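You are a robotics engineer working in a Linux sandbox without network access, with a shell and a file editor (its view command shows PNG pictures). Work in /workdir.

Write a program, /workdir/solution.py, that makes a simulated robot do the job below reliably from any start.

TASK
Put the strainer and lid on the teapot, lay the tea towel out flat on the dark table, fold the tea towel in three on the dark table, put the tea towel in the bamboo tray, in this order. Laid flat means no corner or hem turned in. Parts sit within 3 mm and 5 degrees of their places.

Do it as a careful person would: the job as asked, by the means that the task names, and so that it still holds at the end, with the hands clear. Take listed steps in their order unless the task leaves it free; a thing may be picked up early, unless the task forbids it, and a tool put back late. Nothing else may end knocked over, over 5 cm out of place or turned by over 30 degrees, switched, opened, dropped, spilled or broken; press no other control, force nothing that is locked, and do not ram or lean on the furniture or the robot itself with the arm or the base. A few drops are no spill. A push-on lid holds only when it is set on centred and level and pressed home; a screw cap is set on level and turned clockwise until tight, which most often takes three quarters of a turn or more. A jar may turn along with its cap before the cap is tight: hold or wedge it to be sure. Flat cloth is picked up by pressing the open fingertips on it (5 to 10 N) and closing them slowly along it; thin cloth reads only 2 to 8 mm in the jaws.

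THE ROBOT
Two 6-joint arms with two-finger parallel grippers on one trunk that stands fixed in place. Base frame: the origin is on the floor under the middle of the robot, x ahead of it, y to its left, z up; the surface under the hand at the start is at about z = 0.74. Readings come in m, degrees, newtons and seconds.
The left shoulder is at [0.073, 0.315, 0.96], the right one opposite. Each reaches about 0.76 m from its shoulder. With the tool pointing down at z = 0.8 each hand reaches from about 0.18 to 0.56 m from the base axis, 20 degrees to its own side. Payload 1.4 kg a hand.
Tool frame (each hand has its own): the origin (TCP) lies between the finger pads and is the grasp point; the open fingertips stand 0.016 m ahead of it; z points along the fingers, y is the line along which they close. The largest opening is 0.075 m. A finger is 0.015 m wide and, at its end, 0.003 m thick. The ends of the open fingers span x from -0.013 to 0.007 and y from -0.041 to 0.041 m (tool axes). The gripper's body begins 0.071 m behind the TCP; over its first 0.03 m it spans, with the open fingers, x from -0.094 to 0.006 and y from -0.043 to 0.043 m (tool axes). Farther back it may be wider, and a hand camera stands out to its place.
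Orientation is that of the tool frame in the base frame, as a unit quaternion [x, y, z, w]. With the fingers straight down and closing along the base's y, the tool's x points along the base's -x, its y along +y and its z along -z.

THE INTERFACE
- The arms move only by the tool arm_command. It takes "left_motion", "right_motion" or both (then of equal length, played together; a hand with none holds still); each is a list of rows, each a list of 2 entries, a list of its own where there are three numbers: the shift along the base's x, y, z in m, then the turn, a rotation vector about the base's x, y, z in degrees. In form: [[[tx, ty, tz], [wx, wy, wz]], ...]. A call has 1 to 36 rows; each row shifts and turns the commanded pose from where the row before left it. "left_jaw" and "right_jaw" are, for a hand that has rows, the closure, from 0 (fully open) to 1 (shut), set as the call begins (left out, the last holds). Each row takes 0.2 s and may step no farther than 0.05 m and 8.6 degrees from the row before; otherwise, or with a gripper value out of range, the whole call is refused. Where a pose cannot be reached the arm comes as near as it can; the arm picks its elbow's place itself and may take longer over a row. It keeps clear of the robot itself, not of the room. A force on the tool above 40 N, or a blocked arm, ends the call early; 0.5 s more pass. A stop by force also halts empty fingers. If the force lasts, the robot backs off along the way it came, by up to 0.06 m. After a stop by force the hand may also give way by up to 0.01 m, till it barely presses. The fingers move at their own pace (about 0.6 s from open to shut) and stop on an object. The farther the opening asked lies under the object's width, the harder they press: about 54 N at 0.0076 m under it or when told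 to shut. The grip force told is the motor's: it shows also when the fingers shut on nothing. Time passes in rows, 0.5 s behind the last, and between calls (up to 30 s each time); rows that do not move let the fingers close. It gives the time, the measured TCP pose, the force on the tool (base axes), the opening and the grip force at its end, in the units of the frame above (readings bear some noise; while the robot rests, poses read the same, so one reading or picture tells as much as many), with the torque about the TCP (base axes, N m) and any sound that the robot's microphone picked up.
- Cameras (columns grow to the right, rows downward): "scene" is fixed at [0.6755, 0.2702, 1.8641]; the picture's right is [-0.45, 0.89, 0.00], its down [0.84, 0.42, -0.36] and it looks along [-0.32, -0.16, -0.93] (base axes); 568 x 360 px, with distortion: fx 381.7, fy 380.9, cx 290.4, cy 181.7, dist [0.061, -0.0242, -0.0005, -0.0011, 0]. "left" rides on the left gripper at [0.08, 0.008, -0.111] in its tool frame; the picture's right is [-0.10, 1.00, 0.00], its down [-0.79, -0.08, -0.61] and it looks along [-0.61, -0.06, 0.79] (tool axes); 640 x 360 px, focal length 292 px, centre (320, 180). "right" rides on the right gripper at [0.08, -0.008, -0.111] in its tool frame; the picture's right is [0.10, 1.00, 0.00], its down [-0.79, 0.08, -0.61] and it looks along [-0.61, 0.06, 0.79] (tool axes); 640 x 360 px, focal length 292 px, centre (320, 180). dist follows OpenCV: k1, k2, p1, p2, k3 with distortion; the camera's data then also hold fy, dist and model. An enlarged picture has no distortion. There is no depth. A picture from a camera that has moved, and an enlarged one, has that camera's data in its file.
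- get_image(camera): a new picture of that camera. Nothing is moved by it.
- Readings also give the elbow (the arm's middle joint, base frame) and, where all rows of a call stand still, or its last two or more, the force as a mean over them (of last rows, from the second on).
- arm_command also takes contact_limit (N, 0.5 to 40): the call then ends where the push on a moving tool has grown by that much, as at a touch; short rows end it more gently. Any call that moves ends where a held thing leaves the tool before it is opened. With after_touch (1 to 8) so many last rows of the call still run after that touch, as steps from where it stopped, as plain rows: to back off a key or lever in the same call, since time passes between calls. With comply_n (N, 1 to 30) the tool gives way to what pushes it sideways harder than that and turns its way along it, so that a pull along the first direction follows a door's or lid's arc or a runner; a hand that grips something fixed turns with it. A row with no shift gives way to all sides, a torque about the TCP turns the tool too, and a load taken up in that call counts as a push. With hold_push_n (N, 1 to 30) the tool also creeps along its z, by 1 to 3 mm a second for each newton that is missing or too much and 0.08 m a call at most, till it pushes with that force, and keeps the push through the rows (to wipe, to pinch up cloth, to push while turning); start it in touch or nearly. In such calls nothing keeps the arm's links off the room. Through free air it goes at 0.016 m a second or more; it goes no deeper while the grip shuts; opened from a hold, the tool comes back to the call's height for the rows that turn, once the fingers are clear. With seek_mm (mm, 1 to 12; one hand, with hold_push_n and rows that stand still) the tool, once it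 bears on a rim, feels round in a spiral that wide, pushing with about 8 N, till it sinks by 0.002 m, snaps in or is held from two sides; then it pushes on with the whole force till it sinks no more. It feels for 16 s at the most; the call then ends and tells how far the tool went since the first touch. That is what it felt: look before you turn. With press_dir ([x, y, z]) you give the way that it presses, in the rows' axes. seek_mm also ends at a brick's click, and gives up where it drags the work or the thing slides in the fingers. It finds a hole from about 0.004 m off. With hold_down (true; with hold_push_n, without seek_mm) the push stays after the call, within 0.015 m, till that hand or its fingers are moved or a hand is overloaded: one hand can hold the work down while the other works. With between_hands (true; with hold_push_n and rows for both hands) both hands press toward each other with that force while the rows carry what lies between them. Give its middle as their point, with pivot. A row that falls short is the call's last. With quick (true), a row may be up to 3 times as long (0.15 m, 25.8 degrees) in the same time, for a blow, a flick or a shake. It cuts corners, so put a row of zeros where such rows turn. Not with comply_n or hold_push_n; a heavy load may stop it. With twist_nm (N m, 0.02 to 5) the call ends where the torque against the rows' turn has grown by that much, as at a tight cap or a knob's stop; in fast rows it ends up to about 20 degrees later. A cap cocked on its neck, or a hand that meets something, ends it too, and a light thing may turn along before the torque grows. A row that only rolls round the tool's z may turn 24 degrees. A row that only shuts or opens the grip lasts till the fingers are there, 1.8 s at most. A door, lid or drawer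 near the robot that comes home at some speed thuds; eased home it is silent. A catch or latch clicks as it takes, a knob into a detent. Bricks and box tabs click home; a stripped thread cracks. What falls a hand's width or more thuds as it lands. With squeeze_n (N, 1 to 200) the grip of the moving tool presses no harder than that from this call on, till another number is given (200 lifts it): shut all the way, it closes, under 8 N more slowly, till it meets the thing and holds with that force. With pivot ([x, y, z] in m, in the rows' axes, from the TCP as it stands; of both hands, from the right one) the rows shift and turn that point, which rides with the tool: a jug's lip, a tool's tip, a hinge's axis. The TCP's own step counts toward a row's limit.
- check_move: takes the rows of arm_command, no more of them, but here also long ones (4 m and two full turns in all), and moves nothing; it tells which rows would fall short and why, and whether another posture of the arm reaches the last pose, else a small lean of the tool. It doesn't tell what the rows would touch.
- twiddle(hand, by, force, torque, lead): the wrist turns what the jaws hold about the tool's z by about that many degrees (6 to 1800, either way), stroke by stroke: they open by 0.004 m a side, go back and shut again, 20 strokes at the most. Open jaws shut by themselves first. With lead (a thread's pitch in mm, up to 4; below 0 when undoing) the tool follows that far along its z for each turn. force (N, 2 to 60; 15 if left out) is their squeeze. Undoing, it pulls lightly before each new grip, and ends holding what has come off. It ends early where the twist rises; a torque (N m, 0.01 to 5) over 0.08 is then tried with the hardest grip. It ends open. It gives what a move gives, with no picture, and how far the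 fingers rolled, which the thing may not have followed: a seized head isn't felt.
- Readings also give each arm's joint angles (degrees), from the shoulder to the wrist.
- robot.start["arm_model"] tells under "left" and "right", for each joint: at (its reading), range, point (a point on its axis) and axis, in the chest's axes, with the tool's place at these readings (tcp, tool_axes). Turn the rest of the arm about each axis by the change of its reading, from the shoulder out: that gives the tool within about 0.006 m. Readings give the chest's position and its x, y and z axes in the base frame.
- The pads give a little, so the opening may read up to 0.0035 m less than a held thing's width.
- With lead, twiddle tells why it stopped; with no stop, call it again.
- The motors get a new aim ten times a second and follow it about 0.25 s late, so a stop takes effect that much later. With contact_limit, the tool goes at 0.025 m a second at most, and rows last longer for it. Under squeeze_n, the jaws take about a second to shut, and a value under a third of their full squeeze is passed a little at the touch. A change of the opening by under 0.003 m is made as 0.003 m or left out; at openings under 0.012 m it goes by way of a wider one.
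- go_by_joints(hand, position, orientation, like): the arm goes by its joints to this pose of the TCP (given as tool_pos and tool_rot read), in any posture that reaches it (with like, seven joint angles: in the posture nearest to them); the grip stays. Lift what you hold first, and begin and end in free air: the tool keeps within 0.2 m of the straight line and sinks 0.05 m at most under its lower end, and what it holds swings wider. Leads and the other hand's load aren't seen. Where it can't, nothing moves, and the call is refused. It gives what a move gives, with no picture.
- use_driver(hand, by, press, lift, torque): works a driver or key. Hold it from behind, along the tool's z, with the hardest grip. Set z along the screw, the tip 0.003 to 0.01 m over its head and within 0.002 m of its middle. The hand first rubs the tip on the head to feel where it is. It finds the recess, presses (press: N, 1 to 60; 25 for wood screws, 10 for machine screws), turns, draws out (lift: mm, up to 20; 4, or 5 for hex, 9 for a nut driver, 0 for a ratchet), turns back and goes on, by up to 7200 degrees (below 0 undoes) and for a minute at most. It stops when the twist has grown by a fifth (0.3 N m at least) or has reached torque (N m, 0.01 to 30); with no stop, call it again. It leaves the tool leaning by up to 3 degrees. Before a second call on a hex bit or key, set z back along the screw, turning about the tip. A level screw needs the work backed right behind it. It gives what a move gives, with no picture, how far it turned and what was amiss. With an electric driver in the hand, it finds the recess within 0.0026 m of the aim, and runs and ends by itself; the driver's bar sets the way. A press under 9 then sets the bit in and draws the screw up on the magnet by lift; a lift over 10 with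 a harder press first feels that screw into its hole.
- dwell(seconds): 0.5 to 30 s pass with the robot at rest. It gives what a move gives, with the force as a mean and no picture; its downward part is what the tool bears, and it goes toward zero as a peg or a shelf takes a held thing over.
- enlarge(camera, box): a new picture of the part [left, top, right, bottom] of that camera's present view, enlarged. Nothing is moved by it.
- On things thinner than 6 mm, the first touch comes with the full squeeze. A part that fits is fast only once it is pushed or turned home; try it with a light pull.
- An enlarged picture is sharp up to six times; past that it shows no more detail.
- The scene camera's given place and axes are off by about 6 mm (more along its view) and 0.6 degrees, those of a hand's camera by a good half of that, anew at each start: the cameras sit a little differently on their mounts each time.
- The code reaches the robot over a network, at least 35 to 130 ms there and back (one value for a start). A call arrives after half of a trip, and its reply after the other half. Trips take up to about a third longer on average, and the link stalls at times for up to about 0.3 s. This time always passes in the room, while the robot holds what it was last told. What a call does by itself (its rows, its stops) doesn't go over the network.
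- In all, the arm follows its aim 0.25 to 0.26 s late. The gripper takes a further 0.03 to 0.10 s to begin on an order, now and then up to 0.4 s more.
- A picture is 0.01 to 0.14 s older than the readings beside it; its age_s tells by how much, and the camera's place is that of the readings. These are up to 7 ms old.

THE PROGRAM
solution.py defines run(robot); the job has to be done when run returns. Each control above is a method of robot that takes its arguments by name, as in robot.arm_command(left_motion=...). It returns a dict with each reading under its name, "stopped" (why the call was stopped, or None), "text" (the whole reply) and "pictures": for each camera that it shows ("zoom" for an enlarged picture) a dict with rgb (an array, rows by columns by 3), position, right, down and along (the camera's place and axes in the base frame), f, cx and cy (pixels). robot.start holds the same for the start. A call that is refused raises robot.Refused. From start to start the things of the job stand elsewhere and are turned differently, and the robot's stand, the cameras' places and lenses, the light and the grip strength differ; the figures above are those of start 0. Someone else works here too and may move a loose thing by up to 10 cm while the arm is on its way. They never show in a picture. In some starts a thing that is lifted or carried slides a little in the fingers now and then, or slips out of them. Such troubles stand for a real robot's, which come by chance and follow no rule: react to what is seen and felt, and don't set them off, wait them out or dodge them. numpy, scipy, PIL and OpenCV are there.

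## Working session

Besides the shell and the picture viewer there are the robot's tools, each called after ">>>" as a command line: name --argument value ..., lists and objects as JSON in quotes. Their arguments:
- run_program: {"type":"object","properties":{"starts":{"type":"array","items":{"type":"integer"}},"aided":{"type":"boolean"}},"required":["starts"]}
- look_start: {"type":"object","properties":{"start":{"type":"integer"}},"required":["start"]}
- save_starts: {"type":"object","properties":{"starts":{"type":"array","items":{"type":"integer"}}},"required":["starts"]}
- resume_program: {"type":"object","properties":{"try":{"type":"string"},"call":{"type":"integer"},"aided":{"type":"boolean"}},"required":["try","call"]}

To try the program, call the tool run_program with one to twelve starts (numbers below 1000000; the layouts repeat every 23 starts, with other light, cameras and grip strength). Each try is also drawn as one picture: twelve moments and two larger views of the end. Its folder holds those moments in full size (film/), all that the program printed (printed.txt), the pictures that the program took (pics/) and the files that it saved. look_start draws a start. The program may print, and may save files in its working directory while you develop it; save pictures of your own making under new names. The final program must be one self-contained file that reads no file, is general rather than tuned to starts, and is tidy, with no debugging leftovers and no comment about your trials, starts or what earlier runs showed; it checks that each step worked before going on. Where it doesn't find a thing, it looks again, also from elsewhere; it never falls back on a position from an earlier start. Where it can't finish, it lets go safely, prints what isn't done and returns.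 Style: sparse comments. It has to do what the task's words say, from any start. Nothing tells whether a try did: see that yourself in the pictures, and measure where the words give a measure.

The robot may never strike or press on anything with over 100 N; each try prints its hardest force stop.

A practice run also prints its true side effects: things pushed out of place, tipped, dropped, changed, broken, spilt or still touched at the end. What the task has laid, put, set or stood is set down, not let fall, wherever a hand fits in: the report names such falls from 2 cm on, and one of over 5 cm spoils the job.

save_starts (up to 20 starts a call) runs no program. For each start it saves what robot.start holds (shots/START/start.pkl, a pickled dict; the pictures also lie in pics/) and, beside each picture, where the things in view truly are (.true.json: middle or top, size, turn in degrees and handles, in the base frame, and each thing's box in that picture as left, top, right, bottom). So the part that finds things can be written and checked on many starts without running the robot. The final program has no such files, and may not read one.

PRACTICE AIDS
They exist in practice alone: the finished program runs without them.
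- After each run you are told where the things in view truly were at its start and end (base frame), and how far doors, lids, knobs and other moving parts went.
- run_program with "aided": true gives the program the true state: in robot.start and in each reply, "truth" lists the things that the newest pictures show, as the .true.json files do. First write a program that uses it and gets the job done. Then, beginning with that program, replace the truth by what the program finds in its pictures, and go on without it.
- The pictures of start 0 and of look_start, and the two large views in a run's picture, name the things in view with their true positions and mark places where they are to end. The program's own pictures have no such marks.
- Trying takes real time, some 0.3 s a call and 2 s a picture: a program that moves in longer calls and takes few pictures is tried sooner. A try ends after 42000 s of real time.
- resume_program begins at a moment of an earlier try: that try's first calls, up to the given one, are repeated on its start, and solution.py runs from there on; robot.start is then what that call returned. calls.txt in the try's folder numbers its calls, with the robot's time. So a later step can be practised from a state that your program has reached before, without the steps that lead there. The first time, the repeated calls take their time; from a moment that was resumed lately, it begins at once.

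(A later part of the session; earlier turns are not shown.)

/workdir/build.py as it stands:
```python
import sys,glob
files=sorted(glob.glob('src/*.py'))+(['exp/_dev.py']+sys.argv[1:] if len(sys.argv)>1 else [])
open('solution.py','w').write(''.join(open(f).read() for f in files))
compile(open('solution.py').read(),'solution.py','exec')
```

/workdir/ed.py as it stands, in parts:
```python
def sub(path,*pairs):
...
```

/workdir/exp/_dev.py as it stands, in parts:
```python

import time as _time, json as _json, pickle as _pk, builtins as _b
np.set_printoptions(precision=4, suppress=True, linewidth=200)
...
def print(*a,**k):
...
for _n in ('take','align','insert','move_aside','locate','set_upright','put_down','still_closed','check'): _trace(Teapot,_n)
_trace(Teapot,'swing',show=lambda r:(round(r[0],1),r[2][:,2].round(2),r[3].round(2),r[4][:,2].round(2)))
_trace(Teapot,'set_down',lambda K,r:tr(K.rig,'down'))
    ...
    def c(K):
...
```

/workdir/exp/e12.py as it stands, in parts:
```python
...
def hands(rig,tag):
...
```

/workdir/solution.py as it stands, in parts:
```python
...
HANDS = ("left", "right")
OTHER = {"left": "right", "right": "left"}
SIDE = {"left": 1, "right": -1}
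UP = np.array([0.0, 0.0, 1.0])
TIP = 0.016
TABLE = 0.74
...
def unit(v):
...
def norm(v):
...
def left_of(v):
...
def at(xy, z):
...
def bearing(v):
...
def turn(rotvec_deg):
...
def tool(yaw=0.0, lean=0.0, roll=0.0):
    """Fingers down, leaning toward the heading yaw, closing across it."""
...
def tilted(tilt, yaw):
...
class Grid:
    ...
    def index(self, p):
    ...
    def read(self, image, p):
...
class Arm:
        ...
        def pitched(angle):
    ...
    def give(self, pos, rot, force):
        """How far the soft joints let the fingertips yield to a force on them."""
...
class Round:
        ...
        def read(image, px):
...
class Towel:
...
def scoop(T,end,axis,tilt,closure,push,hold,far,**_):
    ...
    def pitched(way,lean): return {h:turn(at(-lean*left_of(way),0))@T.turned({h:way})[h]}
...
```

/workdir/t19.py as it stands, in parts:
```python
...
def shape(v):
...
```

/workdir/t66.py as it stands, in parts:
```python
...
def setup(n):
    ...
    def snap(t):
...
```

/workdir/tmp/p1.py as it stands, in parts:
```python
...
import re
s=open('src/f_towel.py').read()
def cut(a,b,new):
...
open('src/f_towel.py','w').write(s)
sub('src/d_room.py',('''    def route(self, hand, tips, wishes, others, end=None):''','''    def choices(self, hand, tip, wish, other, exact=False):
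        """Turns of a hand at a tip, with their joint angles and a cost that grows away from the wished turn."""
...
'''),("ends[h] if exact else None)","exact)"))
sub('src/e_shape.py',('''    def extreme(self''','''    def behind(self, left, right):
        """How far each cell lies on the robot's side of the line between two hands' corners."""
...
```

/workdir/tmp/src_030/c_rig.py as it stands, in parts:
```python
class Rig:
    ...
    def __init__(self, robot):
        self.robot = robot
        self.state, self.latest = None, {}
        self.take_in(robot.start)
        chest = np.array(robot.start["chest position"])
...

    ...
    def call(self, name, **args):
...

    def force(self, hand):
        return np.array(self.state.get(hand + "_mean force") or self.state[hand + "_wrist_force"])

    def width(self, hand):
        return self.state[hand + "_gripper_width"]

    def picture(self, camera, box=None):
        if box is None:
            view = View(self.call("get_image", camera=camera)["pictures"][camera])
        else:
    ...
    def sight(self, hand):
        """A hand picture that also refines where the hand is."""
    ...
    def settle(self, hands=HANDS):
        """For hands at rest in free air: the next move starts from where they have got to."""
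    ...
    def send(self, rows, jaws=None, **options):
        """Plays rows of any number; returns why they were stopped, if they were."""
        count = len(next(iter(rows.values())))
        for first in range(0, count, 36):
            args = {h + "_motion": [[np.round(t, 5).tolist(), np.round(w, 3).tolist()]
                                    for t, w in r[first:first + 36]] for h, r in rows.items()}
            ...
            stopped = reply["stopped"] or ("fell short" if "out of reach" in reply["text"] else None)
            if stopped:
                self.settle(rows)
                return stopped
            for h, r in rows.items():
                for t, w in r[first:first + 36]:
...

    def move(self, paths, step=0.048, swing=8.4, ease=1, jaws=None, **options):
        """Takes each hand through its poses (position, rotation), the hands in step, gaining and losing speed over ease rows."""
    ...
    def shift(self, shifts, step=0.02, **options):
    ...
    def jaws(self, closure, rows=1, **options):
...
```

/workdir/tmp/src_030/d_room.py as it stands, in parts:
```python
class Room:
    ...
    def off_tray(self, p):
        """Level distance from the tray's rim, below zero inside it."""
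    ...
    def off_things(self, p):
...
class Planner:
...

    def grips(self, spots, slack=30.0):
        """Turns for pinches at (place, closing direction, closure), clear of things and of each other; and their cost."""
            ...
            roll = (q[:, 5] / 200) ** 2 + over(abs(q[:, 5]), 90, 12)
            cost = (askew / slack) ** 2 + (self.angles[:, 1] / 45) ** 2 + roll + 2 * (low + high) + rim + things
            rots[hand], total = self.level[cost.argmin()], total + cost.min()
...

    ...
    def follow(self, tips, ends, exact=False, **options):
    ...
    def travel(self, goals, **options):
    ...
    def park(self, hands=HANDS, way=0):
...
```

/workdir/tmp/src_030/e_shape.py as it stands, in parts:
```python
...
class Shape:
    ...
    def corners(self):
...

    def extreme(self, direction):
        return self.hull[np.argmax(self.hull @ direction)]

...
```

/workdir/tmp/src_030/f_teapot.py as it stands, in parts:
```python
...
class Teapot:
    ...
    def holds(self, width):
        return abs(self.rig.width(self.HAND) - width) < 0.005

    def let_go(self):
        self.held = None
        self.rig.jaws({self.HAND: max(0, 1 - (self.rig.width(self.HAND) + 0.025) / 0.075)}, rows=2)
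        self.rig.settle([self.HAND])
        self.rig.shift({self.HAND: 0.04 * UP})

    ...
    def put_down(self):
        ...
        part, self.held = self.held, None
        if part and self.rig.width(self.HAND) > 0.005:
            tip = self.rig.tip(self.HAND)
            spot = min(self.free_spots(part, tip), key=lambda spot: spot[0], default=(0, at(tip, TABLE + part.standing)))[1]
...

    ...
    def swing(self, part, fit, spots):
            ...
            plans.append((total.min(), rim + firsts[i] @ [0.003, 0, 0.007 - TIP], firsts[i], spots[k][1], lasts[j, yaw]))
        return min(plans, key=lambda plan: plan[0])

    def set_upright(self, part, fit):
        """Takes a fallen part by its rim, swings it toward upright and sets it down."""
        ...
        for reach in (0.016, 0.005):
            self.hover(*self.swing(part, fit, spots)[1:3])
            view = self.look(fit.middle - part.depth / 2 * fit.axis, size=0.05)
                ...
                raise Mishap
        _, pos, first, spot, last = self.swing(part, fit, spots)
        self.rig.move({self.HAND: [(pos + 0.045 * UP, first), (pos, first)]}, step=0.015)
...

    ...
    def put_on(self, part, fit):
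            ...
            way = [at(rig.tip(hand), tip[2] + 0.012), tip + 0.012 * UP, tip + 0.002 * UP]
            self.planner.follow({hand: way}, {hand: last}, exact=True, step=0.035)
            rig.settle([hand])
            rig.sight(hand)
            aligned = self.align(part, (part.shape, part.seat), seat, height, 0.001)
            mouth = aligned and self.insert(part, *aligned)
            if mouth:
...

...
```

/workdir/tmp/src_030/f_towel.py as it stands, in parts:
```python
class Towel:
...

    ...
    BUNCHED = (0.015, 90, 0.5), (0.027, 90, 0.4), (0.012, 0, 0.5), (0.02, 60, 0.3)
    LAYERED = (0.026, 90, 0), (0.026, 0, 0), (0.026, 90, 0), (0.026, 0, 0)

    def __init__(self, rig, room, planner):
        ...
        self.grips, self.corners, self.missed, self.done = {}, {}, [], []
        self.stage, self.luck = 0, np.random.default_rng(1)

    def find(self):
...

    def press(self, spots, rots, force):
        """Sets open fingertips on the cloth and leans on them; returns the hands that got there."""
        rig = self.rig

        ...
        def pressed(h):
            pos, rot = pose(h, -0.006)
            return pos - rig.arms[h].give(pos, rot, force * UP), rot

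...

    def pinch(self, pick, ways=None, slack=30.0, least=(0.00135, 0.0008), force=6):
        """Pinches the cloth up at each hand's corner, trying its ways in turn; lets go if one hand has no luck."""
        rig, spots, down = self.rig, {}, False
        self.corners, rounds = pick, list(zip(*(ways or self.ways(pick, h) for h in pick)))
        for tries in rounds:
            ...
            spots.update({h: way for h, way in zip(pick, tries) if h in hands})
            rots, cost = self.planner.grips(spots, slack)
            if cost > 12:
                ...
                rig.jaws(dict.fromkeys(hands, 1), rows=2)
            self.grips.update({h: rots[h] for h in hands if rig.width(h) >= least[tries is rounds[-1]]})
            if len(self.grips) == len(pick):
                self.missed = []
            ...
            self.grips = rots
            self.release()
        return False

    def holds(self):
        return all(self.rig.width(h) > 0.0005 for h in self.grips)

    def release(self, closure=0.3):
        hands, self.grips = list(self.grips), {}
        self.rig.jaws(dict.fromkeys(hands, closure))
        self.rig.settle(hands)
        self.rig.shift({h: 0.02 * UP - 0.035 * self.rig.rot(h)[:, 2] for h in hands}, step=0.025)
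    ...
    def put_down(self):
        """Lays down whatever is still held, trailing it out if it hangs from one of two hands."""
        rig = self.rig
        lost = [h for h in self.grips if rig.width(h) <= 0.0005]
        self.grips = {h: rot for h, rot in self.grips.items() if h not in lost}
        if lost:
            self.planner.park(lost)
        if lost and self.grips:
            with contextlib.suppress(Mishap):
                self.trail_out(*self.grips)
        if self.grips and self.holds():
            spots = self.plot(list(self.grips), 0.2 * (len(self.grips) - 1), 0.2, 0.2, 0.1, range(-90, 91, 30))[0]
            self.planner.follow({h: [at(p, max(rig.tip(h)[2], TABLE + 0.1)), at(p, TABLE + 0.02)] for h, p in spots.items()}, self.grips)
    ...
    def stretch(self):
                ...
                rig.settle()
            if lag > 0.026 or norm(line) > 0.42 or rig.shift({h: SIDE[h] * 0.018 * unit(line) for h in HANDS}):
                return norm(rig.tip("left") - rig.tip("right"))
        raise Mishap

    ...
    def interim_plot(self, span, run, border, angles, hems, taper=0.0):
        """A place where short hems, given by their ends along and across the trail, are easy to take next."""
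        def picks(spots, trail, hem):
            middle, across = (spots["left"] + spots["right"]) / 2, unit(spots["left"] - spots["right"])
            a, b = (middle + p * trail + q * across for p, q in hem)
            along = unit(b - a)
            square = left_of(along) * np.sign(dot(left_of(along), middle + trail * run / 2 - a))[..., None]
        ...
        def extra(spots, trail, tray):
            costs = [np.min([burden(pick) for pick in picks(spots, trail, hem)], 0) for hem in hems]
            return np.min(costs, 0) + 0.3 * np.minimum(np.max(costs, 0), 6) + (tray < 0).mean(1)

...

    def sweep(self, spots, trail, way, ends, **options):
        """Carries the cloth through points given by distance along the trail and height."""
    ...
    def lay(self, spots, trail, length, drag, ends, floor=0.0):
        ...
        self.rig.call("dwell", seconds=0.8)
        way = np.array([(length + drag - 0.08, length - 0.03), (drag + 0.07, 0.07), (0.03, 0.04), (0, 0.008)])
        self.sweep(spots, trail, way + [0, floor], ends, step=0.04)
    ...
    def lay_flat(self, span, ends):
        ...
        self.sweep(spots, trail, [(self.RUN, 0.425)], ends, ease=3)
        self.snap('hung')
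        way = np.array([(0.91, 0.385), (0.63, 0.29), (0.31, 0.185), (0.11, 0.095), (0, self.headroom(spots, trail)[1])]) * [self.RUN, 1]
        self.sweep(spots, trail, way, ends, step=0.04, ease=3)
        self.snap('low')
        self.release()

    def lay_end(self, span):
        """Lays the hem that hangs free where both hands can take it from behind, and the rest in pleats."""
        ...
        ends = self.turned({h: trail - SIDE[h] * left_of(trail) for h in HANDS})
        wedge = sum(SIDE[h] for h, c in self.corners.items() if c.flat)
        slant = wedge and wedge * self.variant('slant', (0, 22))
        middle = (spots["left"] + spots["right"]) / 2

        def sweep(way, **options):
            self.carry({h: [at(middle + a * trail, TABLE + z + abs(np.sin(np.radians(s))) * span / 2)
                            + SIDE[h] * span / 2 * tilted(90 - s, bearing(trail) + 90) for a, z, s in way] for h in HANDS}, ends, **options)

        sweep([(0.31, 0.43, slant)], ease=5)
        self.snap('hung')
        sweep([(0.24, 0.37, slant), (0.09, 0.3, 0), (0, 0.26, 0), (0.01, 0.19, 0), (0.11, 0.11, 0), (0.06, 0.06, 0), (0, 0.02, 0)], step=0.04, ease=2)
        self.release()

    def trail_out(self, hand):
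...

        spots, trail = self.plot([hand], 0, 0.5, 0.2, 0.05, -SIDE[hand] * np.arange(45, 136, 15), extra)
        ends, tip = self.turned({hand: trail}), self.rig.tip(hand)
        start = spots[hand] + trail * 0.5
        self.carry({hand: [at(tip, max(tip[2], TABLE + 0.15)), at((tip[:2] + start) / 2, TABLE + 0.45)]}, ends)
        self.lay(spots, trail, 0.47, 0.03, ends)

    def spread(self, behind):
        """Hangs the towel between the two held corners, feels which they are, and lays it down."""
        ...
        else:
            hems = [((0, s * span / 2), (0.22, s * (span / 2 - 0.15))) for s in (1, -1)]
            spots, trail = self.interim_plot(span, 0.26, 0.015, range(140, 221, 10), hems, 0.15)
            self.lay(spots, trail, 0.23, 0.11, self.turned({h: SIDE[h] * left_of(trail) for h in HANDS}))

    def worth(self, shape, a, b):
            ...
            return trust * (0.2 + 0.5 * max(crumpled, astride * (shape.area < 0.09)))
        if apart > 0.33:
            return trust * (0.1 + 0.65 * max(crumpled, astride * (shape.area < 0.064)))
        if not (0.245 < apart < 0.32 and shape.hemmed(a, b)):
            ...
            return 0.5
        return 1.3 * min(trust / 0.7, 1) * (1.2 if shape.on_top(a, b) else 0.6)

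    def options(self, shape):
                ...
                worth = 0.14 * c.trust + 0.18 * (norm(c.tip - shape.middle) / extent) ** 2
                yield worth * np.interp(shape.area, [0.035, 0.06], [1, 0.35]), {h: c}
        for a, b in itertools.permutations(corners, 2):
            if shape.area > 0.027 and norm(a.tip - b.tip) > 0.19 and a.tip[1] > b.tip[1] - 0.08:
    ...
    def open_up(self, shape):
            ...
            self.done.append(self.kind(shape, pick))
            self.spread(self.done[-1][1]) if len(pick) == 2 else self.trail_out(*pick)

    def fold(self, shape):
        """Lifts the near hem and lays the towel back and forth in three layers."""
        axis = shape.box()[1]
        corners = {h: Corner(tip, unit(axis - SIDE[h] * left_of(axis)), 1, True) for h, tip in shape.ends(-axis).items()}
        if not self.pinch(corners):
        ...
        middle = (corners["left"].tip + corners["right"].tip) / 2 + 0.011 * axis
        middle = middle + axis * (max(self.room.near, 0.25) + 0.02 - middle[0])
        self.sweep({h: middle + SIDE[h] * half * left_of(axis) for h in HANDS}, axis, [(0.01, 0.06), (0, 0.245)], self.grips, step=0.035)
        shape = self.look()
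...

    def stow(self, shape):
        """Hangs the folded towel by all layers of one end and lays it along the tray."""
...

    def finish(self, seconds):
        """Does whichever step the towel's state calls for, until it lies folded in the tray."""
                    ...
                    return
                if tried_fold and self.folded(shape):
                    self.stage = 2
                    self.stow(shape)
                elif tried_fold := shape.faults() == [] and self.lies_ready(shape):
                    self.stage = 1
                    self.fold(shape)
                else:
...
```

```bash
cd /workdir; cat > tmp/edit31.py <<'E'
import sys; sys.path.insert(0,'.')
from ed import sub
sub('src/c_rig.py',
("""        self.state, self.latest = None, {}
""","""        self.state, self.latest, self.slipped = None, {}, set()
"""),
("""    def force(self, hand):
        return np.array(self.state.get(hand + "_mean force") or self.state[hand + "_wrist_force"])

    def width(self, hand):
        return self.state[hand + "_gripper_width"]
""","""    def width(self, hand):
        return self.state[hand + "_gripper_width"]

    def squeeze(self, hand):
        return self.state[hand + "_gripper_force"]
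"""),
("""        count = len(next(iter(rows.values())))
        for first in range(0, count, 36):
""","""        self.slipped -= set(jaws or ())
        for first in range(0, len(next(iter(rows.values()))), 36):
"""),
("""            if stopped:
                self.settle(rows)
""","""            if stopped:
                self.slipped |= {h for h in HANDS if f"({h} hand): the held thing left" in stopped}
                self.settle(rows)
"""))
sub('exp/_dev.py',("import time as _time","Rig.force=lambda s,h:np.array(s.state.get(h+'_mean force') or s.state[h+'_wrist_force'])\nimport time as _time"))
sub('src/f_teapot.py',
("""        return abs(self.rig.width(self.HAND) - width) < 0.005
""","""        return abs(self.rig.width(self.HAND) - width) < 0.005 and self.HAND not in self.rig.slipped
"""),
("""        if part and self.rig.width(self.HAND) > 0.005:
""","""        if part and self.rig.width(self.HAND) > 0.005 and self.HAND not in self.rig.slipped:
"""),
("""        return min(plans, key=lambda plan: plan[0])

    def set_upright""","""        cost, *plan = min(plans, key=lambda plan: plan[0])
        if cost > 60:
            raise Mishap
        return plan

    def set_upright"""),
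("self.hover(*self.swing(part, fit, spots)[1:3])","self.hover(*self.swing(part, fit, spots)[:2])"),
("_, pos, first, spot, last = self.swing(","pos, first, spot, last = self.swing("),
("""            self.planner.follow({hand: way}, {hand: last}, exact=True, step=0.035)
            rig.settle([hand])
""","""            self.planner.follow({hand: way}, {hand: last}, exact=True, step=0.035)
            if not self.holds(part.width):
                raise Mishap
            rig.settle([hand])
"""))
sub('exp/_dev.py',("show=lambda r:(round(r[0],1),r[2][:,2].round(2),r[3].round(2),r[4][:,2].round(2))","show=lambda r:(r[1][:,2].round(2),r[2].round(2),r[3][:,2].round(2))"))
sub('src/f_towel.py',
("""    LAYERED = (0.026, 90, 0), (0.026, 0, 0), (0.026, 90, 0), (0.026, 0, 0)
""",""),
("""        self.stage, self.luck = 0, np.random.default_rng(1)
""","""        self.stage, self.scoops, self.hung, self.luck = 0, 0, np.zeros(2), np.random.default_rng(1)
"""),
("    def press(self, spots, rots, force):","    def press(self, spots, rots):"),
("give(pos, rot, force * UP), rot","give(pos, rot, 6 * UP), rot"),
("    def pinch(self, pick, ways=None, slack=30.0, least=(0.00135, 0.0008), force=6):","    def pinch(self, pick):"),
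("list(zip(*(ways or self.ways(pick, h) for h in pick)))","list(zip(*(self.ways(pick, h) for h in pick)))"),
("self.planner.grips(spots, slack)","self.planner.grips(spots)"),
("rots, force):\n                rig.jaws","rots):\n                rig.jaws"),
("""            self.grips.update({h: rots[h] for h in hands if rig.width(h) >= least[tries is rounds[-1]]})
""","""            least = 0.0008 if tries is rounds[-1] else 0.00135
            self.grips.update({h: rots[h] for h in hands if rig.width(h) >= least and rig.squeeze(h) > 4.5})
"""),
("""        return all(self.rig.width(h) > 0.0005 for h in self.grips)

    def release(self, closure=0.3):
        hands, self.grips = list(self.grips), {}
        self.rig.jaws(dict.fromkeys(hands, closure))
""","""        return not self.rig.slipped & set(self.grips)

    def release(self):
        hands, self.grips = list(self.grips), {}
        self.rig.jaws(dict.fromkeys(hands, 0.3))
"""),
("""        \"\"\"Lays down whatever is still held, trailing it out if it hangs from one of two hands.\"\"\"
        rig = self.rig
        lost = [h for h in self.grips if rig.width(h) <= 0.0005]
        self.grips = {h: rot for h, rot in self.grips.items() if h not in lost}
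        if lost:
            self.planner.park(lost)
        if lost and self.grips:
            with contextlib.suppress(Mishap):
                self.trail_out(*self.grips)
        if self.grips and self.holds():
""","""        \"\"\"Lays down whatever is still held: where it was taken if it is hardly lifted, trailed out if it hangs from one hand.\"\"\"
        rig = self.rig
        lost = [h for h in self.grips if h in rig.slipped]
        if lost:
            rig.jaws(dict.fromkeys(lost, 0.3))
        self.grips = {h: rot for h, rot in self.grips.items() if h not in lost}
        low = all(rig.tip(h)[2] < TABLE + 0.14 for h in self.grips)
        if lost and not low:
            self.planner.park(lost)
            with contextlib.suppress(Mishap):
                self.trail_out(*self.grips)
        if self.grips and low:
            self.planner.follow({h: [at(rig.tip(h), TABLE + 0.025)] for h in self.grips}, self.grips, step=0.03)
        elif self.grips and self.holds():
"""),
("""            if lag > 0.026 or norm(line) > 0.42 or rig.shift({h: SIDE[h] * 0.018 * unit(line) for h in HANDS}):
                return norm(rig.tip("left") - rig.tip("right"))
""","""            elif norm(line) < 0.42:
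                if not rig.shift({h: SIDE[h] * 0.018 * unit(line) for h in HANDS}):
                    continue
            else:
                rig.slipped |= {h for h in HANDS if rig.width(h) < 0.0005}
            if self.holds():
                return norm(rig.tip("left") - rig.tip("right"))
"""),
("""        \"\"\"A place where short hems, given by their ends along and across the trail, are easy to take next.\"\"\"
""","""        \"\"\"A place where short hems, given by their ends along and to the left of the trail, are easy to take next.\"\"\"
"""),
("""            middle, across = (spots["left"] + spots["right"]) / 2, unit(spots["left"] - spots["right"])
            a, b = (middle + p * trail + q * across for p, q in hem)
""","""            middle = (spots["left"] + spots["right"]) / 2
            a, b = (middle + p * trail + q * left_of(trail) for p, q in hem)
"""),
("np.min(costs, 0) + 0.3 * np.minimum(np.max(costs, 0), 6)","np.min(costs, 0) + 0.5 * np.minimum(np.max(costs, 0), 6)"),
("""    def sweep(self, spots""","""    def pitched(self, way, lean):
        \"\"\"The same for cloth that leads one way from all hands, with the fingers leaning that way.\"\"\"
        return {h: turn(at(-lean * left_of(way), 0)) @ rot for h, rot in self.turned(dict.fromkeys(self.grips, way)).items()}

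    def sweep(self, spots"""),
("""        wedge = sum(SIDE[h] for h, c in self.corners.items() if c.flat)
        slant = wedge and wedge * self.variant('slant', (0, 22))
        middle = (spots["left"] + spots["right"]) / 2

        def sweep(way, **options):
            self.carry({h: [at(middle + a * trail, TABLE + z + abs(np.sin(np.radians(s))) * span / 2)
                            + SIDE[h] * span / 2 * tilted(90 - s, bearing(trail) + 90) for a, z, s in way] for h in HANDS}, ends, **options)

        sweep([(0.31, 0.43, slant)], ease=5)
        self.snap('hung')
        sweep([(0.24, 0.37, slant), (0.09, 0.3, 0), (0, 0.26, 0), (0.01, 0.19, 0), (0.11, 0.11, 0), (0.06, 0.06, 0), (0, 0.02, 0)], step=0.04, ease=2)
        self.release()
""","""        self.sweep(spots, trail, [(0.31, 0.43)], ends, ease=5)
        way = [(0.24, 0.37), (0.09, 0.3), (0, 0.26), (0.01, 0.19), (0.11, 0.11), (0.06, 0.06), (0, 0.02)]
        self.sweep(spots, trail, way, ends, step=0.04, ease=2)
        self.release()

    def lay_peaks(self, span, top):
        \"\"\"Lays the towel folded from corner to corner; top is the side of the upper layer's short hem, or 0 if that isn't known.\"\"\"
        hems = [((0, s * span / 2), (0.22, s * (span / 2 - 0.15))) for s in (1, -1) if s != -top]
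        angles = [*range(140, 221, 10)] + [*range(-40, 41, 10)] * abs(top)
        spots, trail = self.interim_plot(span, 0.26, 0.015, angles, hems, 0.15)
        self.lay(spots, trail, 0.23, 0.11, self.turned({h: spots[OTHER[h]] - spots[h] for h in HANDS}))
"""),
("        self.snap('hung')\n        way = np.array","        way = np.array"),
("""        self.snap('low')
        self.release()

    def lay_end""","""        self.release()

    def lay_end"""),
("""        spots, trail = self.plot([hand], 0, 0.5, 0.2, 0.05, -SIDE[hand] * np.arange(45, 136, 15), extra)
        ends, tip = self.turned({hand: trail}), self.rig.tip(hand)
        start = spots[hand] + trail * 0.5
""","""        spots, trail = self.plot([hand], 0, 0.55, 0.2, 0.05, -SIDE[hand] * np.arange(45, 136, 15), extra)
        ends, tip, self.hung = self.turned({hand: trail}), self.rig.tip(hand), spots[hand]
        start = spots[hand] + trail * 0.55
"""),
("self.lay(spots, trail, 0.47, 0.03, ends)","self.lay(spots, trail, 0.47, 0.08, ends)"),
("    def spread(self, behind):","    def spread(self, behind, top):"),
("""            hems = [((0, s * span / 2), (0.22, s * (span / 2 - 0.15))) for s in (1, -1)]
            spots, trail = self.interim_plot(span, 0.26, 0.015, range(140, 221, 10), hems, 0.15)
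            self.lay(spots, trail, 0.23, 0.11, self.turned({h: SIDE[h] * left_of(trail) for h in HANDS}))
""","""            self.lay_peaks(span, top)
"""),
("""        if apart > 0.33:
            return trust * (""","""        if apart > 0.33:
            return max(trust, 0.35 * crumpled * (apart > 0.93 * shape.box()[2])) * ("""),
("(1.2 if shape.on_top(a, b) else 0.6)","(1.2 if shape.on_top(a, b) else 0.06)"),
("""                yield worth * np.interp(shape.area, [0.035, 0.06], [1, 0.35]), {h: c}
""","""                yield worth * np.interp(shape.area, [0.035, 0.06], [1, 0.2]) * (0.4 if norm(c.tip - self.hung) < 0.06 else 1), {h: c}
"""),
("""            self.spread(self.done[-1][1]) if len(pick) == 2 else self.trail_out(*pick)
""","""            self.spread(self.done[-1][1], shape.top_side(*pick.values())) if len(pick) == 2 else self.trail_out(*pick)
"""),
("""        middle = middle + axis * (max(self.room.near, 0.25) + 0.02 - middle[0])
""","""        middle = middle + axis * (max(room.near, 0.25) + 0.02 - middle[0])
        spare = room.off_things(middle + 0.146 * left_of(axis) + np.linspace(0, 0.2, 9)[:, None] * axis).min() - 0.03
        middle = middle + left_of(axis) * np.clip(min((0.045 - room.off_tray(shape.outline).min()) / 0.6, spare), 0, 0.05)
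"""),
("""        \"\"\"Lifts the near hem and lays the towel back and forth in three layers.\"\"\"
        axis = shape.box()[1]
""","""        \"\"\"Lifts the near hem and lays the towel back and forth in three layers, a finger's room from the tray.\"\"\"
        room, axis = self.room, shape.box()[1]
"""),
)
s=open('src/f_towel.py').read()
a=s.index("    def stow(self, shape):"); b=s.index("    def finish(")
s=s[:a]+'''    def scoop(self, end, axis):
        """Slides the right hand's lower finger under an end of the folded towel; whether it then holds all layers."""
        rig, hand = self.rig, "right"
        level, gap = tool(bearing(axis) - 90), self.room.off_tray(end)
        back, tilt = np.interp(gap, [0.015, 0.03], [0.007, 0.014]), np.interp(gap, [0.02, 0.045], [20, 45])

        def pose(along, z, tilt, force=0):
            rot = turn(at(-tilt * left_of(axis), 0)) @ level
            pos = at(end + along * axis, TABLE + z) + rot @ [0, 0.033 * np.sign(rot[2, 1]), -TIP]
            return pos - rig.arms[hand].give(pos, rot, force * UP), rot

        pos, rot = pose(-back, 0.09, tilt)
        if not self.planner.travel({hand: (pos + TIP * rot[:, 2], rot)}, jaws={hand: 0.2}):
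            return False
        rig.sight(hand)
        rig.move({hand: [pose(-back, 0.026, tilt)]}, step=0.04)
        rig.settle([hand])
        rig.move({hand: [pose(-back, 0, tilt), pose(-back, -0.006, tilt, 1)]}, step=0.008)
        under = [pose(0, -0.006, max(tilt, 32), 1), pose(0.035, -0.006, 45, 1)]
        rig.move({hand: under}, step=0.005, swing=3, hold_push_n=1, press_dir=[0, 0, -1])
        rig.settle([hand])
        rig.jaws({hand: 1}, rows=2)
        self.grips, self.corners = {hand: level}, {hand: Corner(end, axis, 1, False)}
        self.snap('pinched')
        if rig.width(hand) > (0.0026 if self.scoops < 3 else 0.0012):
            return True
        self.slide_out(axis, 0.035 + back / 2, 0.2)
        return False

    def slide_out(self, axis, distance, closure):
        """Opens the right hand and draws its finger out from under the cloth."""
        self.grips = {}
        self.rig.jaws({"right": closure})
        self.rig.settle(["right"])
        self.rig.shift({"right": at(-distance * axis, 0.004)}, step=0.01)
        self.rig.shift({"right": 0.05 * UP})

    def stow(self, shape):
        """Hangs the folded towel by one end and lays it along the tray."""
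        middle, axis, length, _ = shape.box()
        axis = axis * np.sign(axis[1])
        end, self.scoops = middle - axis * length / 2, self.scoops + 1
        if not self.scoop(end, axis):
            return
        centre, trail, _ = self.room.tray
        top, spots = end + 0.09 * axis + [0.03, 0], {"right": centre - 0.108 * trail}
        self.sweep({"right": end}, axis, [(0.03, 0.08), (0.07, 0.2)], self.pitched(axis, 15), step=0.035)
        self.carry({"right": [at(top, TABLE + 0.33)]}, self.pitched(unit(top - self.rig.arms["right"].base), 45), step=0.035)
        self.sweep(spots, trail, [(0.32, 0.32)], self.pitched(trail, 45))
        self.rig.call("dwell", seconds=0.8)
        self.snap('hung')
        way = [(0.32, 0.28), (0.24, 0.225), (0.12, 0.13), (0.04, 0.05), (0, 0.016)]
        self.sweep(spots, trail, way, self.pitched(trail, 0), step=0.03)
        self.slide_out(trail, 0.02, 0.7)

'''+s[b:]
open('src/f_towel.py','w').write(s)
sub('src/f_towel.py',
("""                if tried_fold and self.folded(shape):
""","""                if tried_fold and self.folded(shape) and self.scoops < 5 and self.room.off_tray(shape.middle) > 0:
"""),
("""                    self.stage = 1
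""","""                    self.stage, self.scoops = 1, 0
"""))
sub('src/d_room.py',("def grips(self, spots, slack=30.0):","def grips(self, spots):"),("(askew / slack) ** 2","(askew / 30) ** 2"))
sub('src/e_shape.py',
("""    def extreme(self, direction):""","""    def top_side(self, a, b):
        \"\"\"For cloth folded between two corners, seen from the fold: 1 if the upper short hem is on the left, -1 on the right, else 0.\"\"\"
        if norm(a.tip - b.tip) < 0.44 or not 0.058 < self.area < 0.095:
            return 0
        left = left_of(self.middle - (a.tip + b.tip) / 2)
        votes = [np.sign(left @ (c.tip - self.middle)) * (1 if self.on_top(c._replace(flat=False), peak) else -1)
                 for peak in self.corners() for c in (a, b)
                 if peak.flat and 0.245 < norm(peak.tip - c.tip) < 0.32 and self.hemmed(c._replace(flat=False), peak)]
        return int(np.sign(sum(votes)))

    def extreme(self, direction):"""))
E
python3 tmp/edit31.py && python3 build.py exp/e18.py && python3 -c "import ast;ast.parse(open('solution.py').read())"; cat t41.py; cat t34.py; cat t12.py
```

```text
# re-run Towel.choose on logged looks: python3 t41.py RUN starts -> sheet
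from sheet import *
from multiprocessing import Pool
def one(s):
    L=load(f'{sys.argv[1]}_start{s}'); start=dict(L['start']); start['pictures']={}
    class R: pass
    r=R(); r.start=start; rig=Rig(r); ims=[]
    for i,e in list(enumerate(e for e in L['log'] if e['tag']=='look'))[slice(*[int(x) if x else None for x in os.environ.get('R',':').split(':')])]:
        room=Room(); room.__dict__.update(e['room']); T=Towel(rig,room,Planner(rig,room)); v=e['v']
        c=v.point(np.array(v.rgb.shape[1::-1])/2,TABLE)[:2]; sh=Shape(v,Grid(c-.33,c+.33,.001))
        e['pick']={h:tuple(k) for h,k in T.choose(sh).items()}; im=crop(e,W); fl=sh.faults()
        cv2.putText(im,f"{s}.{i} {sh.area:.3f} {fl and len(fl)}",(3,12),0,0.42,(0,255,255),1); ims.append(im)
    return [np.hstack((ims[i:i+C]+[0*ims[0]]*C)[:C]) for i in range(0,len(ims),C)]
W=int(os.environ.get('W',150)); C=int(os.environ.get('C',12))
if __name__=='__main__': cv2.imwrite('tmp/m.png',np.vstack(sum(Pool(2).map(one,sys.argv[2:]),[])))
# dry run of the whole program with faked fits and logged towel views
from t12 import *
import os
src=open('solution.py').read().replace("with open('log.txt','a') as f: _b.print(*a,**k,file=f)","_b.print(*a,**k)").replace("'log.pkl'","'tmp/log.pkl'").replace("'moves.txt'","'tmp/moves.txt'")
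g={}; exec(compile(src,'solution.py','exec'),g)
st=pickle.load(open(f'shots/{sys.argv[1]}/start.pkl','rb')); start.update(st); start['stopped']=None; start['text']=''; start.pop('truth',0)
class F2(Fake):
    class Refused(Exception): pass
    def arm_command(s,**a):
        import io,contextlib
        o=io.StringIO()
        with contextlib.redirect_stdout(o): r=Fake.arm_command(s,**a)
        for l in o.getvalue().splitlines():
            if float(l.split()[-1])<2: print('   !!',l)
        for h in HANDS:
            if h+'_jaw' in a: r[h+'_gripper_width']=max(.075*(1-a[h+'_jaw']),.008); r[h+'_gripper_force']=0
        r['t']=r['t']+.2*len(a.get('left_motion') or a['right_motion'])+.6
        return r
f=F2(); f.arms={h:Arm(start['arm_model'][h],np.array(start['chest position'])) for h in HANDS}
g['Rig'].learn=lambda *a,**k:None
def ff(s,v,m,a=UP,*b,**k):
    if s in(g['POT'],g['FLANGE'],g['BELLY'],g['LID'],g['STRAINER']): return g['Fit'](1,m,a)
g['Round'].find=ff
g['Round'].poses=lambda s,v,gs,*a:[g['Fit'](1,*gs[np.random.randint(len(gs))*int(os.environ.get('FALL',0))])]
g['Round'].cover=lambda s,v,f:np.ones(v.rgb.shape[:2],bool)
if os.environ.get('FALL'): g['Room'].parts=property(lambda s:{},lambda s,v:None)
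g['Teapot'].holds=lambda s,p:True; g['Rig'].width=lambda s,h:.008 if np.random.rand()<.8 or sys._getframe(1).f_code.co_name!='pinch' else 0
if len(sys.argv)>2: g['Teapot'].place=lambda s,p:s.room.lift(p.name)
pic_=g['Rig'].picture
def pc(rig,c,b=None):
    l=dict(rig.latest); v=pic_(rig,c,b); rig.latest=l; return v
g['Rig'].picture=pc
seq=[('010_start9',i) for i in (0,2,4,6,8,11)]+[('011_start9',i) for i in (17,24)]+[('015_start9',1),('015_start9',9),('015_start9',15),('016_start9',6),('016_start9',13)]
if len(sys.argv)>2:
    seq=[('011_start9',24),('015_start9',1),('016_start9',6),('016_start9',13),('016_start9',13)]
    g['Shape'].faults=lambda s:[] if s.area>.12 else None; g['Towel'].lies_ready=lambda T,s:True; g['Towel'].folded=lambda T,s,*a:s.area<.045; g['Towel'].stowed=lambda T,s:len(seq)<2
def look(T):
    r,i=seq.pop(0); v=load(r)['log'][i]['v']; t=time.time(); s=g['Shape'](v,Grid([.15,-.65],[.85,.35],.001)); fl=s.faults()
    print('LOOK',r,i,round(s.area,3),np.round(s.box()[2:],3),fl and len(fl),T.folded(s),T.stowed(s),'cpu',round(time.process_time())); g['_LOG'].append(dict(tag='look')); return s
g['Towel'].look=look
g['run'](f)
# dry run with a fake robot: kinematic only, pictures from the start
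from dev import *
import pickle
start=pickle.load(open('shots/0/start.pkl','rb'))
class Fake:
    def __init__(s): s.start=start; s.st=dict(start)
    def arm_command(s,**a):
        st=dict(s.st)
        for h in HANDS:
            if h+'_motion' in a:
                p=np.array(st[h+'_tool_pos']); R=Rotation.from_quat(st[h+'_tool_rot']).as_matrix()
                assert 1<=len(a[h+'_motion'])<=36
                worst=99
                for t,w in a[h+'_motion']:
                    assert norm(t)<=.05 and norm(w)<=8.6,(t,w)
                    p=p+t; R=turn(w)@R; worst=min(worst,s.arms[h].margin(p,R)[1])
                print(h,len(a[h+'_motion']),p.round(3),R[:,2].round(2),'margin',round(worst,1))
                st[h+'_tool_pos']=p.tolist(); st[h+'_tool_rot']=Rotation.from_matrix(R).as_quat().tolist()
        st['stopped']=None; st['text']=''; s.st=st; return st
    def get_image(s,camera): return dict(s.st,pictures=start['pictures'])
    def enlarge(s,camera,box): return dict(s.st,pictures={'zoom':start['pictures'][camera]})
    def dwell(s,seconds): return s.st
if __name__=='__main__':
    import builtins
    src=open('solution.py').read().replace("with open('log.txt','a') as f: _b.print(*a,**k,file=f)","_b.print(*a,**k)").replace("'log.pkl'","'tmp/log.pkl'").replace("f'ck_","f'tmp/ck_").replace("'moves.txt'","'tmp/moves.txt'").replace("'texts.txt'","'tmp/texts.txt'")
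    g={}; exec(compile(src,'solution.py','exec'),g)
    start['truth']=json.load(open('shots/0/pics/000_scene.true.json'))['things']; start['stopped']=None; start['text']=''
    f=Fake(); f.arms={h:Arm(start['arm_model'][h],np.array(start['chest position'])) for h in HANDS}
    g['Rig'].learn=lambda *a,**k:None
    t=time.time(); g['run'](f); print(time.time()-t)
```

```bash
cd /workdir; sed -n '/def stretch/,/def reach/p' src/f_towel.py; cat > t75.py <<'E'
# kinematics of lay_peaks (+ top hem pick), fold and stow on all layouts
from t66 import *
from multiprocessing import Pool
def one(n):
    rig,room,P,T,W=setup(n); T.snap=lambda t:None; T.stretch=lambda:.43; rig.squeeze=lambda h:50; rig.sight=lambda h:None; rig.width=lambda h:.003
    def take(pick):
        rots,c=P.grips({h:T.ways(pick,h)[0] for h in pick}); T.corners=pick
        P.travel({h:(at(pick[h].tip+.015*pick[h].inward,TABLE),rots[h]) for h in pick}); T.grips=rots; W.clear(); return c
    out=f'{n} '
    with contextlib.redirect_stdout(io.StringIO()):
        ip=T.interim_plot; got=[]
        def g(*a): r=ip(*a); got.append((r,T.cost)); return r
        T.interim_plot=g
        for top in (0,1,-1):
            m=np.array([.5,-.02]); take({h:Corner(m+[0,SIDE[h]*.24],np.array([-.3,-SIDE[h]*.95]),1,False) for h in HANDS}); T.spread(False,top)
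            (s,t),c=got[-1]; mid=(s['left']+s['right'])/2; res=[]
            for sg in (1,-1):
                a=mid+sg*.245*left_of(t); b=mid+.235*t+sg*.085*left_of(t); al=unit(b-a); sq=left_of(al)*np.sign(left_of(al)@(mid+.1*t-a))
                A,B=Corner(a,unit(mid-a+.25*t*.4),1,False),Corner(b,unit(sq-al),1,True)
                res.append(min(sum(.2*T.access(h,c.tip) for h,c in p.items())+(T.strain(p)/8)**2 for p in ({'left':A,'right':B},{'left':B,'right':A}) if p['left'].tip[1]>p['right'].tip[1]-.08))
            out+=f"| top{top} c{c:.1f} {mid.round(2)} {bearing(t):.0f} pick {res[0]:.1f} {res[1]:.1f} {np.min(W,0).round(2)} "
        s,t=T.flat_plot(.276); m=(s['left']+s['right'])/2; x0=max(room.near,.25)+.02; c=m+t*(m[0]-x0-.14)/-t[0]
        class S:
            def box(s): return c,left_of(t),.29,.14
        W.clear(); T.stow(S())
        out+=f"| stow {np.min(W,0).round(3)[1:]} n{len(W)}"
    return out
if __name__=='__main__':
    for l in Pool(2).map(one,list(map(int,sys.argv[1:])) or range(23)): print(l)
E
time python3 t75.py
```

```text
    def stretch(self):
        """Draws the hands apart until the cloth is taut, eases off, and returns its span."""
        rig = self.rig
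        rig.settle()
        while self.holds():
            line = rig.tip("left") - rig.tip("right")
            lag = (rig.aim["left"][0] - rig.aim["right"][0] - rig.reading("left")[0] + rig.reading("right")[0]) @ unit(line)
            if lag > 0.026:
                by = unit(line) * (lag - 0.004) / 2
                rig.shift({"left": -by, "right": by})
                rig.settle()
            elif norm(line) < 0.42:
                if not rig.shift({h: SIDE[h] * 0.018 * unit(line) for h in HANDS}):
                    continue
            else:
                rig.slipped |= {h for h in HANDS if rig.width(h) < 0.0005}
            if self.holds():
                return norm(rig.tip("left") - rig.tip("right"))
        raise Mishap

    def reach(self, hand, spot, most=0.52):
0 | top0 c4.2 [0.56 0.09] 170 pick 0.0 5.3 [0.52 8.15 0.03] | top1 c0.9 [ 0.3  -0.12] 0 pick 0.1 123.4 [ 0.52 10.26  0.03] | top-1 c0.5 [0.29 0.15] 0 pick 77.3 0.0 [0.52 8.88 0.02] | stow [18.459  0.02 ] n72
1 | top0 c4.6 [ 0.55 -0.16] -170 pick 151.4 0.0 [0.49 8.1  0.02] | top1 c0.7 [ 0.31 -0.16] 0 pick 0.1 202.3 [ 0.54 12.46  0.03] | top-1 c1.7 [ 0.55 -0.16] -170 pick 151.4 0.0 [0.49 8.09 0.02] | stow [8.951 0.002] n74
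2 | top0 c4.3 [ 0.55 -0.03] 180 pick 0.1 0.1 [0.4  5.72 0.02] | top1 c0.6 [ 0.31 -0.15] 0 pick 0.1 132.4 [0.39 8.65 0.03] | top-1 c1.3 [ 0.56 -0.04] -170 pick 4.0 0.0 [0.4  8.65 0.02] | stow [19.395  0.021] n73
3 | top0 c8.5 [ 0.58 -0.21] -160 pick 2796.1 0.3 [0.43 9.5  0.02] | top1 c0.8 [ 0.28 -0.18] 0 pick 0.0 156.3 [ 0.52 12.77  0.02] | top-1 c5.2 [ 0.55 -0.22] -170 pick 1446.0 0.3 [0.5  8.77 0.02] | stow [10.792  0.021] n74
4 | top0 c5.7 [0.52 0.05] 180 pick 0.0 0.0 [0.42 3.66 0.03] | top1 c0.9 [ 0.28 -0.18] 0 pick 0.0 163.3 [0.42 8.76 0.03] | top-1 c2.6 [ 0.55 -0.18] -170 pick 407.9 0.1 [0.42 7.67 0.02] | stow [8.857 0.003] n73
5 | top0 c4.5 [ 0.54 -0.13] 180 pick 0.7 0.0 [0.3  5.87 0.03] | top1 c0.7 [ 0.3  -0.13] 0 pick 0.0 46.5 [ 0.3  11.73  0.03] | top-1 c1.5 [ 0.54 -0.12] 180 pick 0.4 0.0 [0.3  5.55 0.03] | stow [17.71   0.021] n73
6 | top0 c5.4 [ 0.55 -0.18] -170 pick 345.6 0.0 [0.45 9.34 0.01] | top1 c0.6 [ 0.29 -0.16] 0 pick 0.0 135.9 [0.44 6.1  0.01] | top-1 c2.5 [ 0.56 -0.1 ] -170 pick 34.3 0.4 [0.44 8.57 0.01] | stow [11.506  0.021] n74
7 | top0 c4.5 [ 0.57 -0.12] -170 pick 17.4 0.0 [0.48 8.47 0.03] | top1 c1.6 [ 0.31 -0.18] 0 pick 0.0 371.8 [0.5  7.94 0.03] | top-1 c1.5 [ 0.57 -0.12] -170 pick 17.4 0.0 [0.48 8.47 0.03] | stow [12.911  0.02 ] n73
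8 | top0 c6.9 [ 0.58 -0.13] -170 pick 55.3 0.4 [0.35 9.74 0.01] | top1 c1.6 [ 0.32 -0.16] 0 pick 0.1 443.8 [0.35 9.65 0.01] | top-1 c3.8 [ 0.58 -0.15] -160 pick 1188.6 0.0 [0.35 7.84 0.01] | stow [15.729 -0.001] n76
9 | top0 c4.4 [ 0.57 -0.09] -170 pick 5.3 0.0 [0.48 8.68 0.03] | top1 c0.8 [ 0.31 -0.13] 0 pick 0.1 106.3 [0.5  8.68 0.03] | top-1 c1.4 [ 0.57 -0.09] -170 pick 5.3 0.0 [0.48 8.68 0.03] | stow [16.051  0.021] n72
10 | top0 c4.2 [ 0.56 -0.1 ] -170 pick 14.7 0.0 [0.39 8.71 0.02] | top1 c0.6 [ 0.29 -0.16] 0 pick 0.0 125.6 [0.39 8.72 0.03] | top-1 c1.3 [ 0.56 -0.1 ] -170 pick 14.7 0.0 [0.39 8.71 0.02] | stow [6.038 0.021] n74
11 | top0 c4.5 [ 0.57 -0.04] -170 pick 0.9 0.1 [0.42 8.57 0.03] | top1 c0.9 [ 0.3  -0.12] 0 pick 0.1 75.1 [0.42 9.1  0.03] | top-1 c1.5 [ 0.57 -0.04] -170 pick 0.9 0.1 [0.42 8.58 0.03] | stow [28.722  0.   ] n71
12 | top0 c4.8 [0.59 0.06] 170 pick 0.2 4.8 [0.5  8.56 0.02] | top1 c1.9 [0.59 0.06] 170 pick 0.2 4.8 [0.5  8.56 0.02] | top-1 c2.1 [ 0.59 -0.04] -170 pick 0.9 0.0 [0.51 8.65 0.04] | stow [9.074 0.016] n71
13 | top0 c4.6 [ 0.56 -0.07] -170 pick 37.7 0.0 [0.41 8.55 0.03] | top1 c1.0 [ 0.32 -0.15] 0 pick 0.1 222.9 [0.42 8.54 0.03] | top-1 c1.7 [ 0.57 -0.07] -170 pick 38.4 0.1 [0.41 8.53 0.03] | stow [25.519  0.011] n72
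14 | top0 c4.8 [ 0.56 -0.16] -170 pick 336.1 0.0 [0.42 8.86 0.02] | top1 c0.7 [ 0.31 -0.13] 0 pick 0.1 92.5 [0.41 6.05 0.02] | top-1 c2.0 [ 0.55 -0.12] -170 pick 18.1 0.1 [0.41 8.76 0.02] | stow [23.41   0.007] n73
15 | top0 c4.6 [0.53 0.03] 180 pick 0.0 0.0 [0.48 5.23 0.04] | top1 c1.4 [ 0.35 -0.24] -10 pick 0.1 1893.7 [0.48 9.23 0.02] | top-1 c1.8 [0.27 0.18] 0 pick 162.1 0.1 [0.48 8.22 0.03] | stow [9.979 0.002] n74
16 | top0 c4.3 [ 0.54 -0.03] 180 pick 0.1 0.4 [0.46 5.49 0.02] | top1 c0.6 [ 0.3  -0.13] 0 pick 0.1 71.4 [0.47 8.76 0.02] | top-1 c1.3 [ 0.56 -0.04] -170 pick 1.1 0.0 [0.45 9.18 0.02] | stow [15.516  0.021] n73
17 | top0 c5.1 [ 0.56 -0.18] -170 pick 256.8 0.0 [0.38 5.44 0.02] | top1 c1.0 [ 0.33 -0.16] -10 pick 0.1 444.5 [0.39 5.41 0.02] | top-1 c2.3 [ 0.56 -0.18] -170 pick 256.8 0.0 [0.38 5.41 0.02] | stow [9.483 0.021] n74
18 | top0 c4.7 [0.58 0.09] 170 pick 0.0 6.1 [0.52 9.28 0.02] | top1 c1.8 [0.58 0.09] 170 pick 0.0 6.1 [0.52 9.28 0.02] | top-1 c2.0 [ 0.58 -0.03] -170 pick 0.6 0.0 [0.51 8.53 0.04] | stow [11.957  0.02 ] n71
19 | top0 c4.1 [0.53 0.03] 180 pick 0.5 0.0 [0.51 5.16 0.02] | top1 c0.8 [ 0.29 -0.1 ] 0 pick 0.1 8.2 [0.52 8.94 0.03] | top-1 c0.9 [0.28 0.09] 0 pick 1.4 0.1 [0.52 8.94 0.03] | stow [9.491 0.014] n70
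20 | top0 c12.7 [ 0.55 -0.27] -170 pick 2820.2 3.1 [0.41 6.83 0.01] | top1 c3.6 [ 0.3  -0.27] -10 pick 0.6 2230.9 [0.45 9.45 0.02] | top-1 c11.1 [0.42 0.15] 30 pick 1771.6 0.7 [  0.44 -41.16  -0.  ] | stow [3.926 0.001] n72
21 | top0 c10.8 [ 0.58 -0.24] -160 pick 5612.5 0.4 [0.47 8.62 0.01] | top1 c2.6 [ 0.35 -0.22] 0 pick 0.1 1046.2 [0.52 9.57 0.02] | top-1 c7.8 [ 0.58 -0.21] -150 pick 7338.7 0.2 [0.35 9.38 0.02] | stow [7.689 0.001] n73
22 | top0 c4.4 [ 0.56 -0.13] -170 pick 38.3 0.0 [0.4  8.45 0.03] | top1 c1.4 [ 0.34 -0.19] -10 pick 0.1 922.2 [0.39 8.41 0.03] | top-1 c1.5 [ 0.56 -0.13] -170 pick 38.3 0.0 [0.4  8.45 0.03] | stow [13.89  0.02] n73
real	1m39.745s
user	3m11.501s
sys	0m2.039s
```

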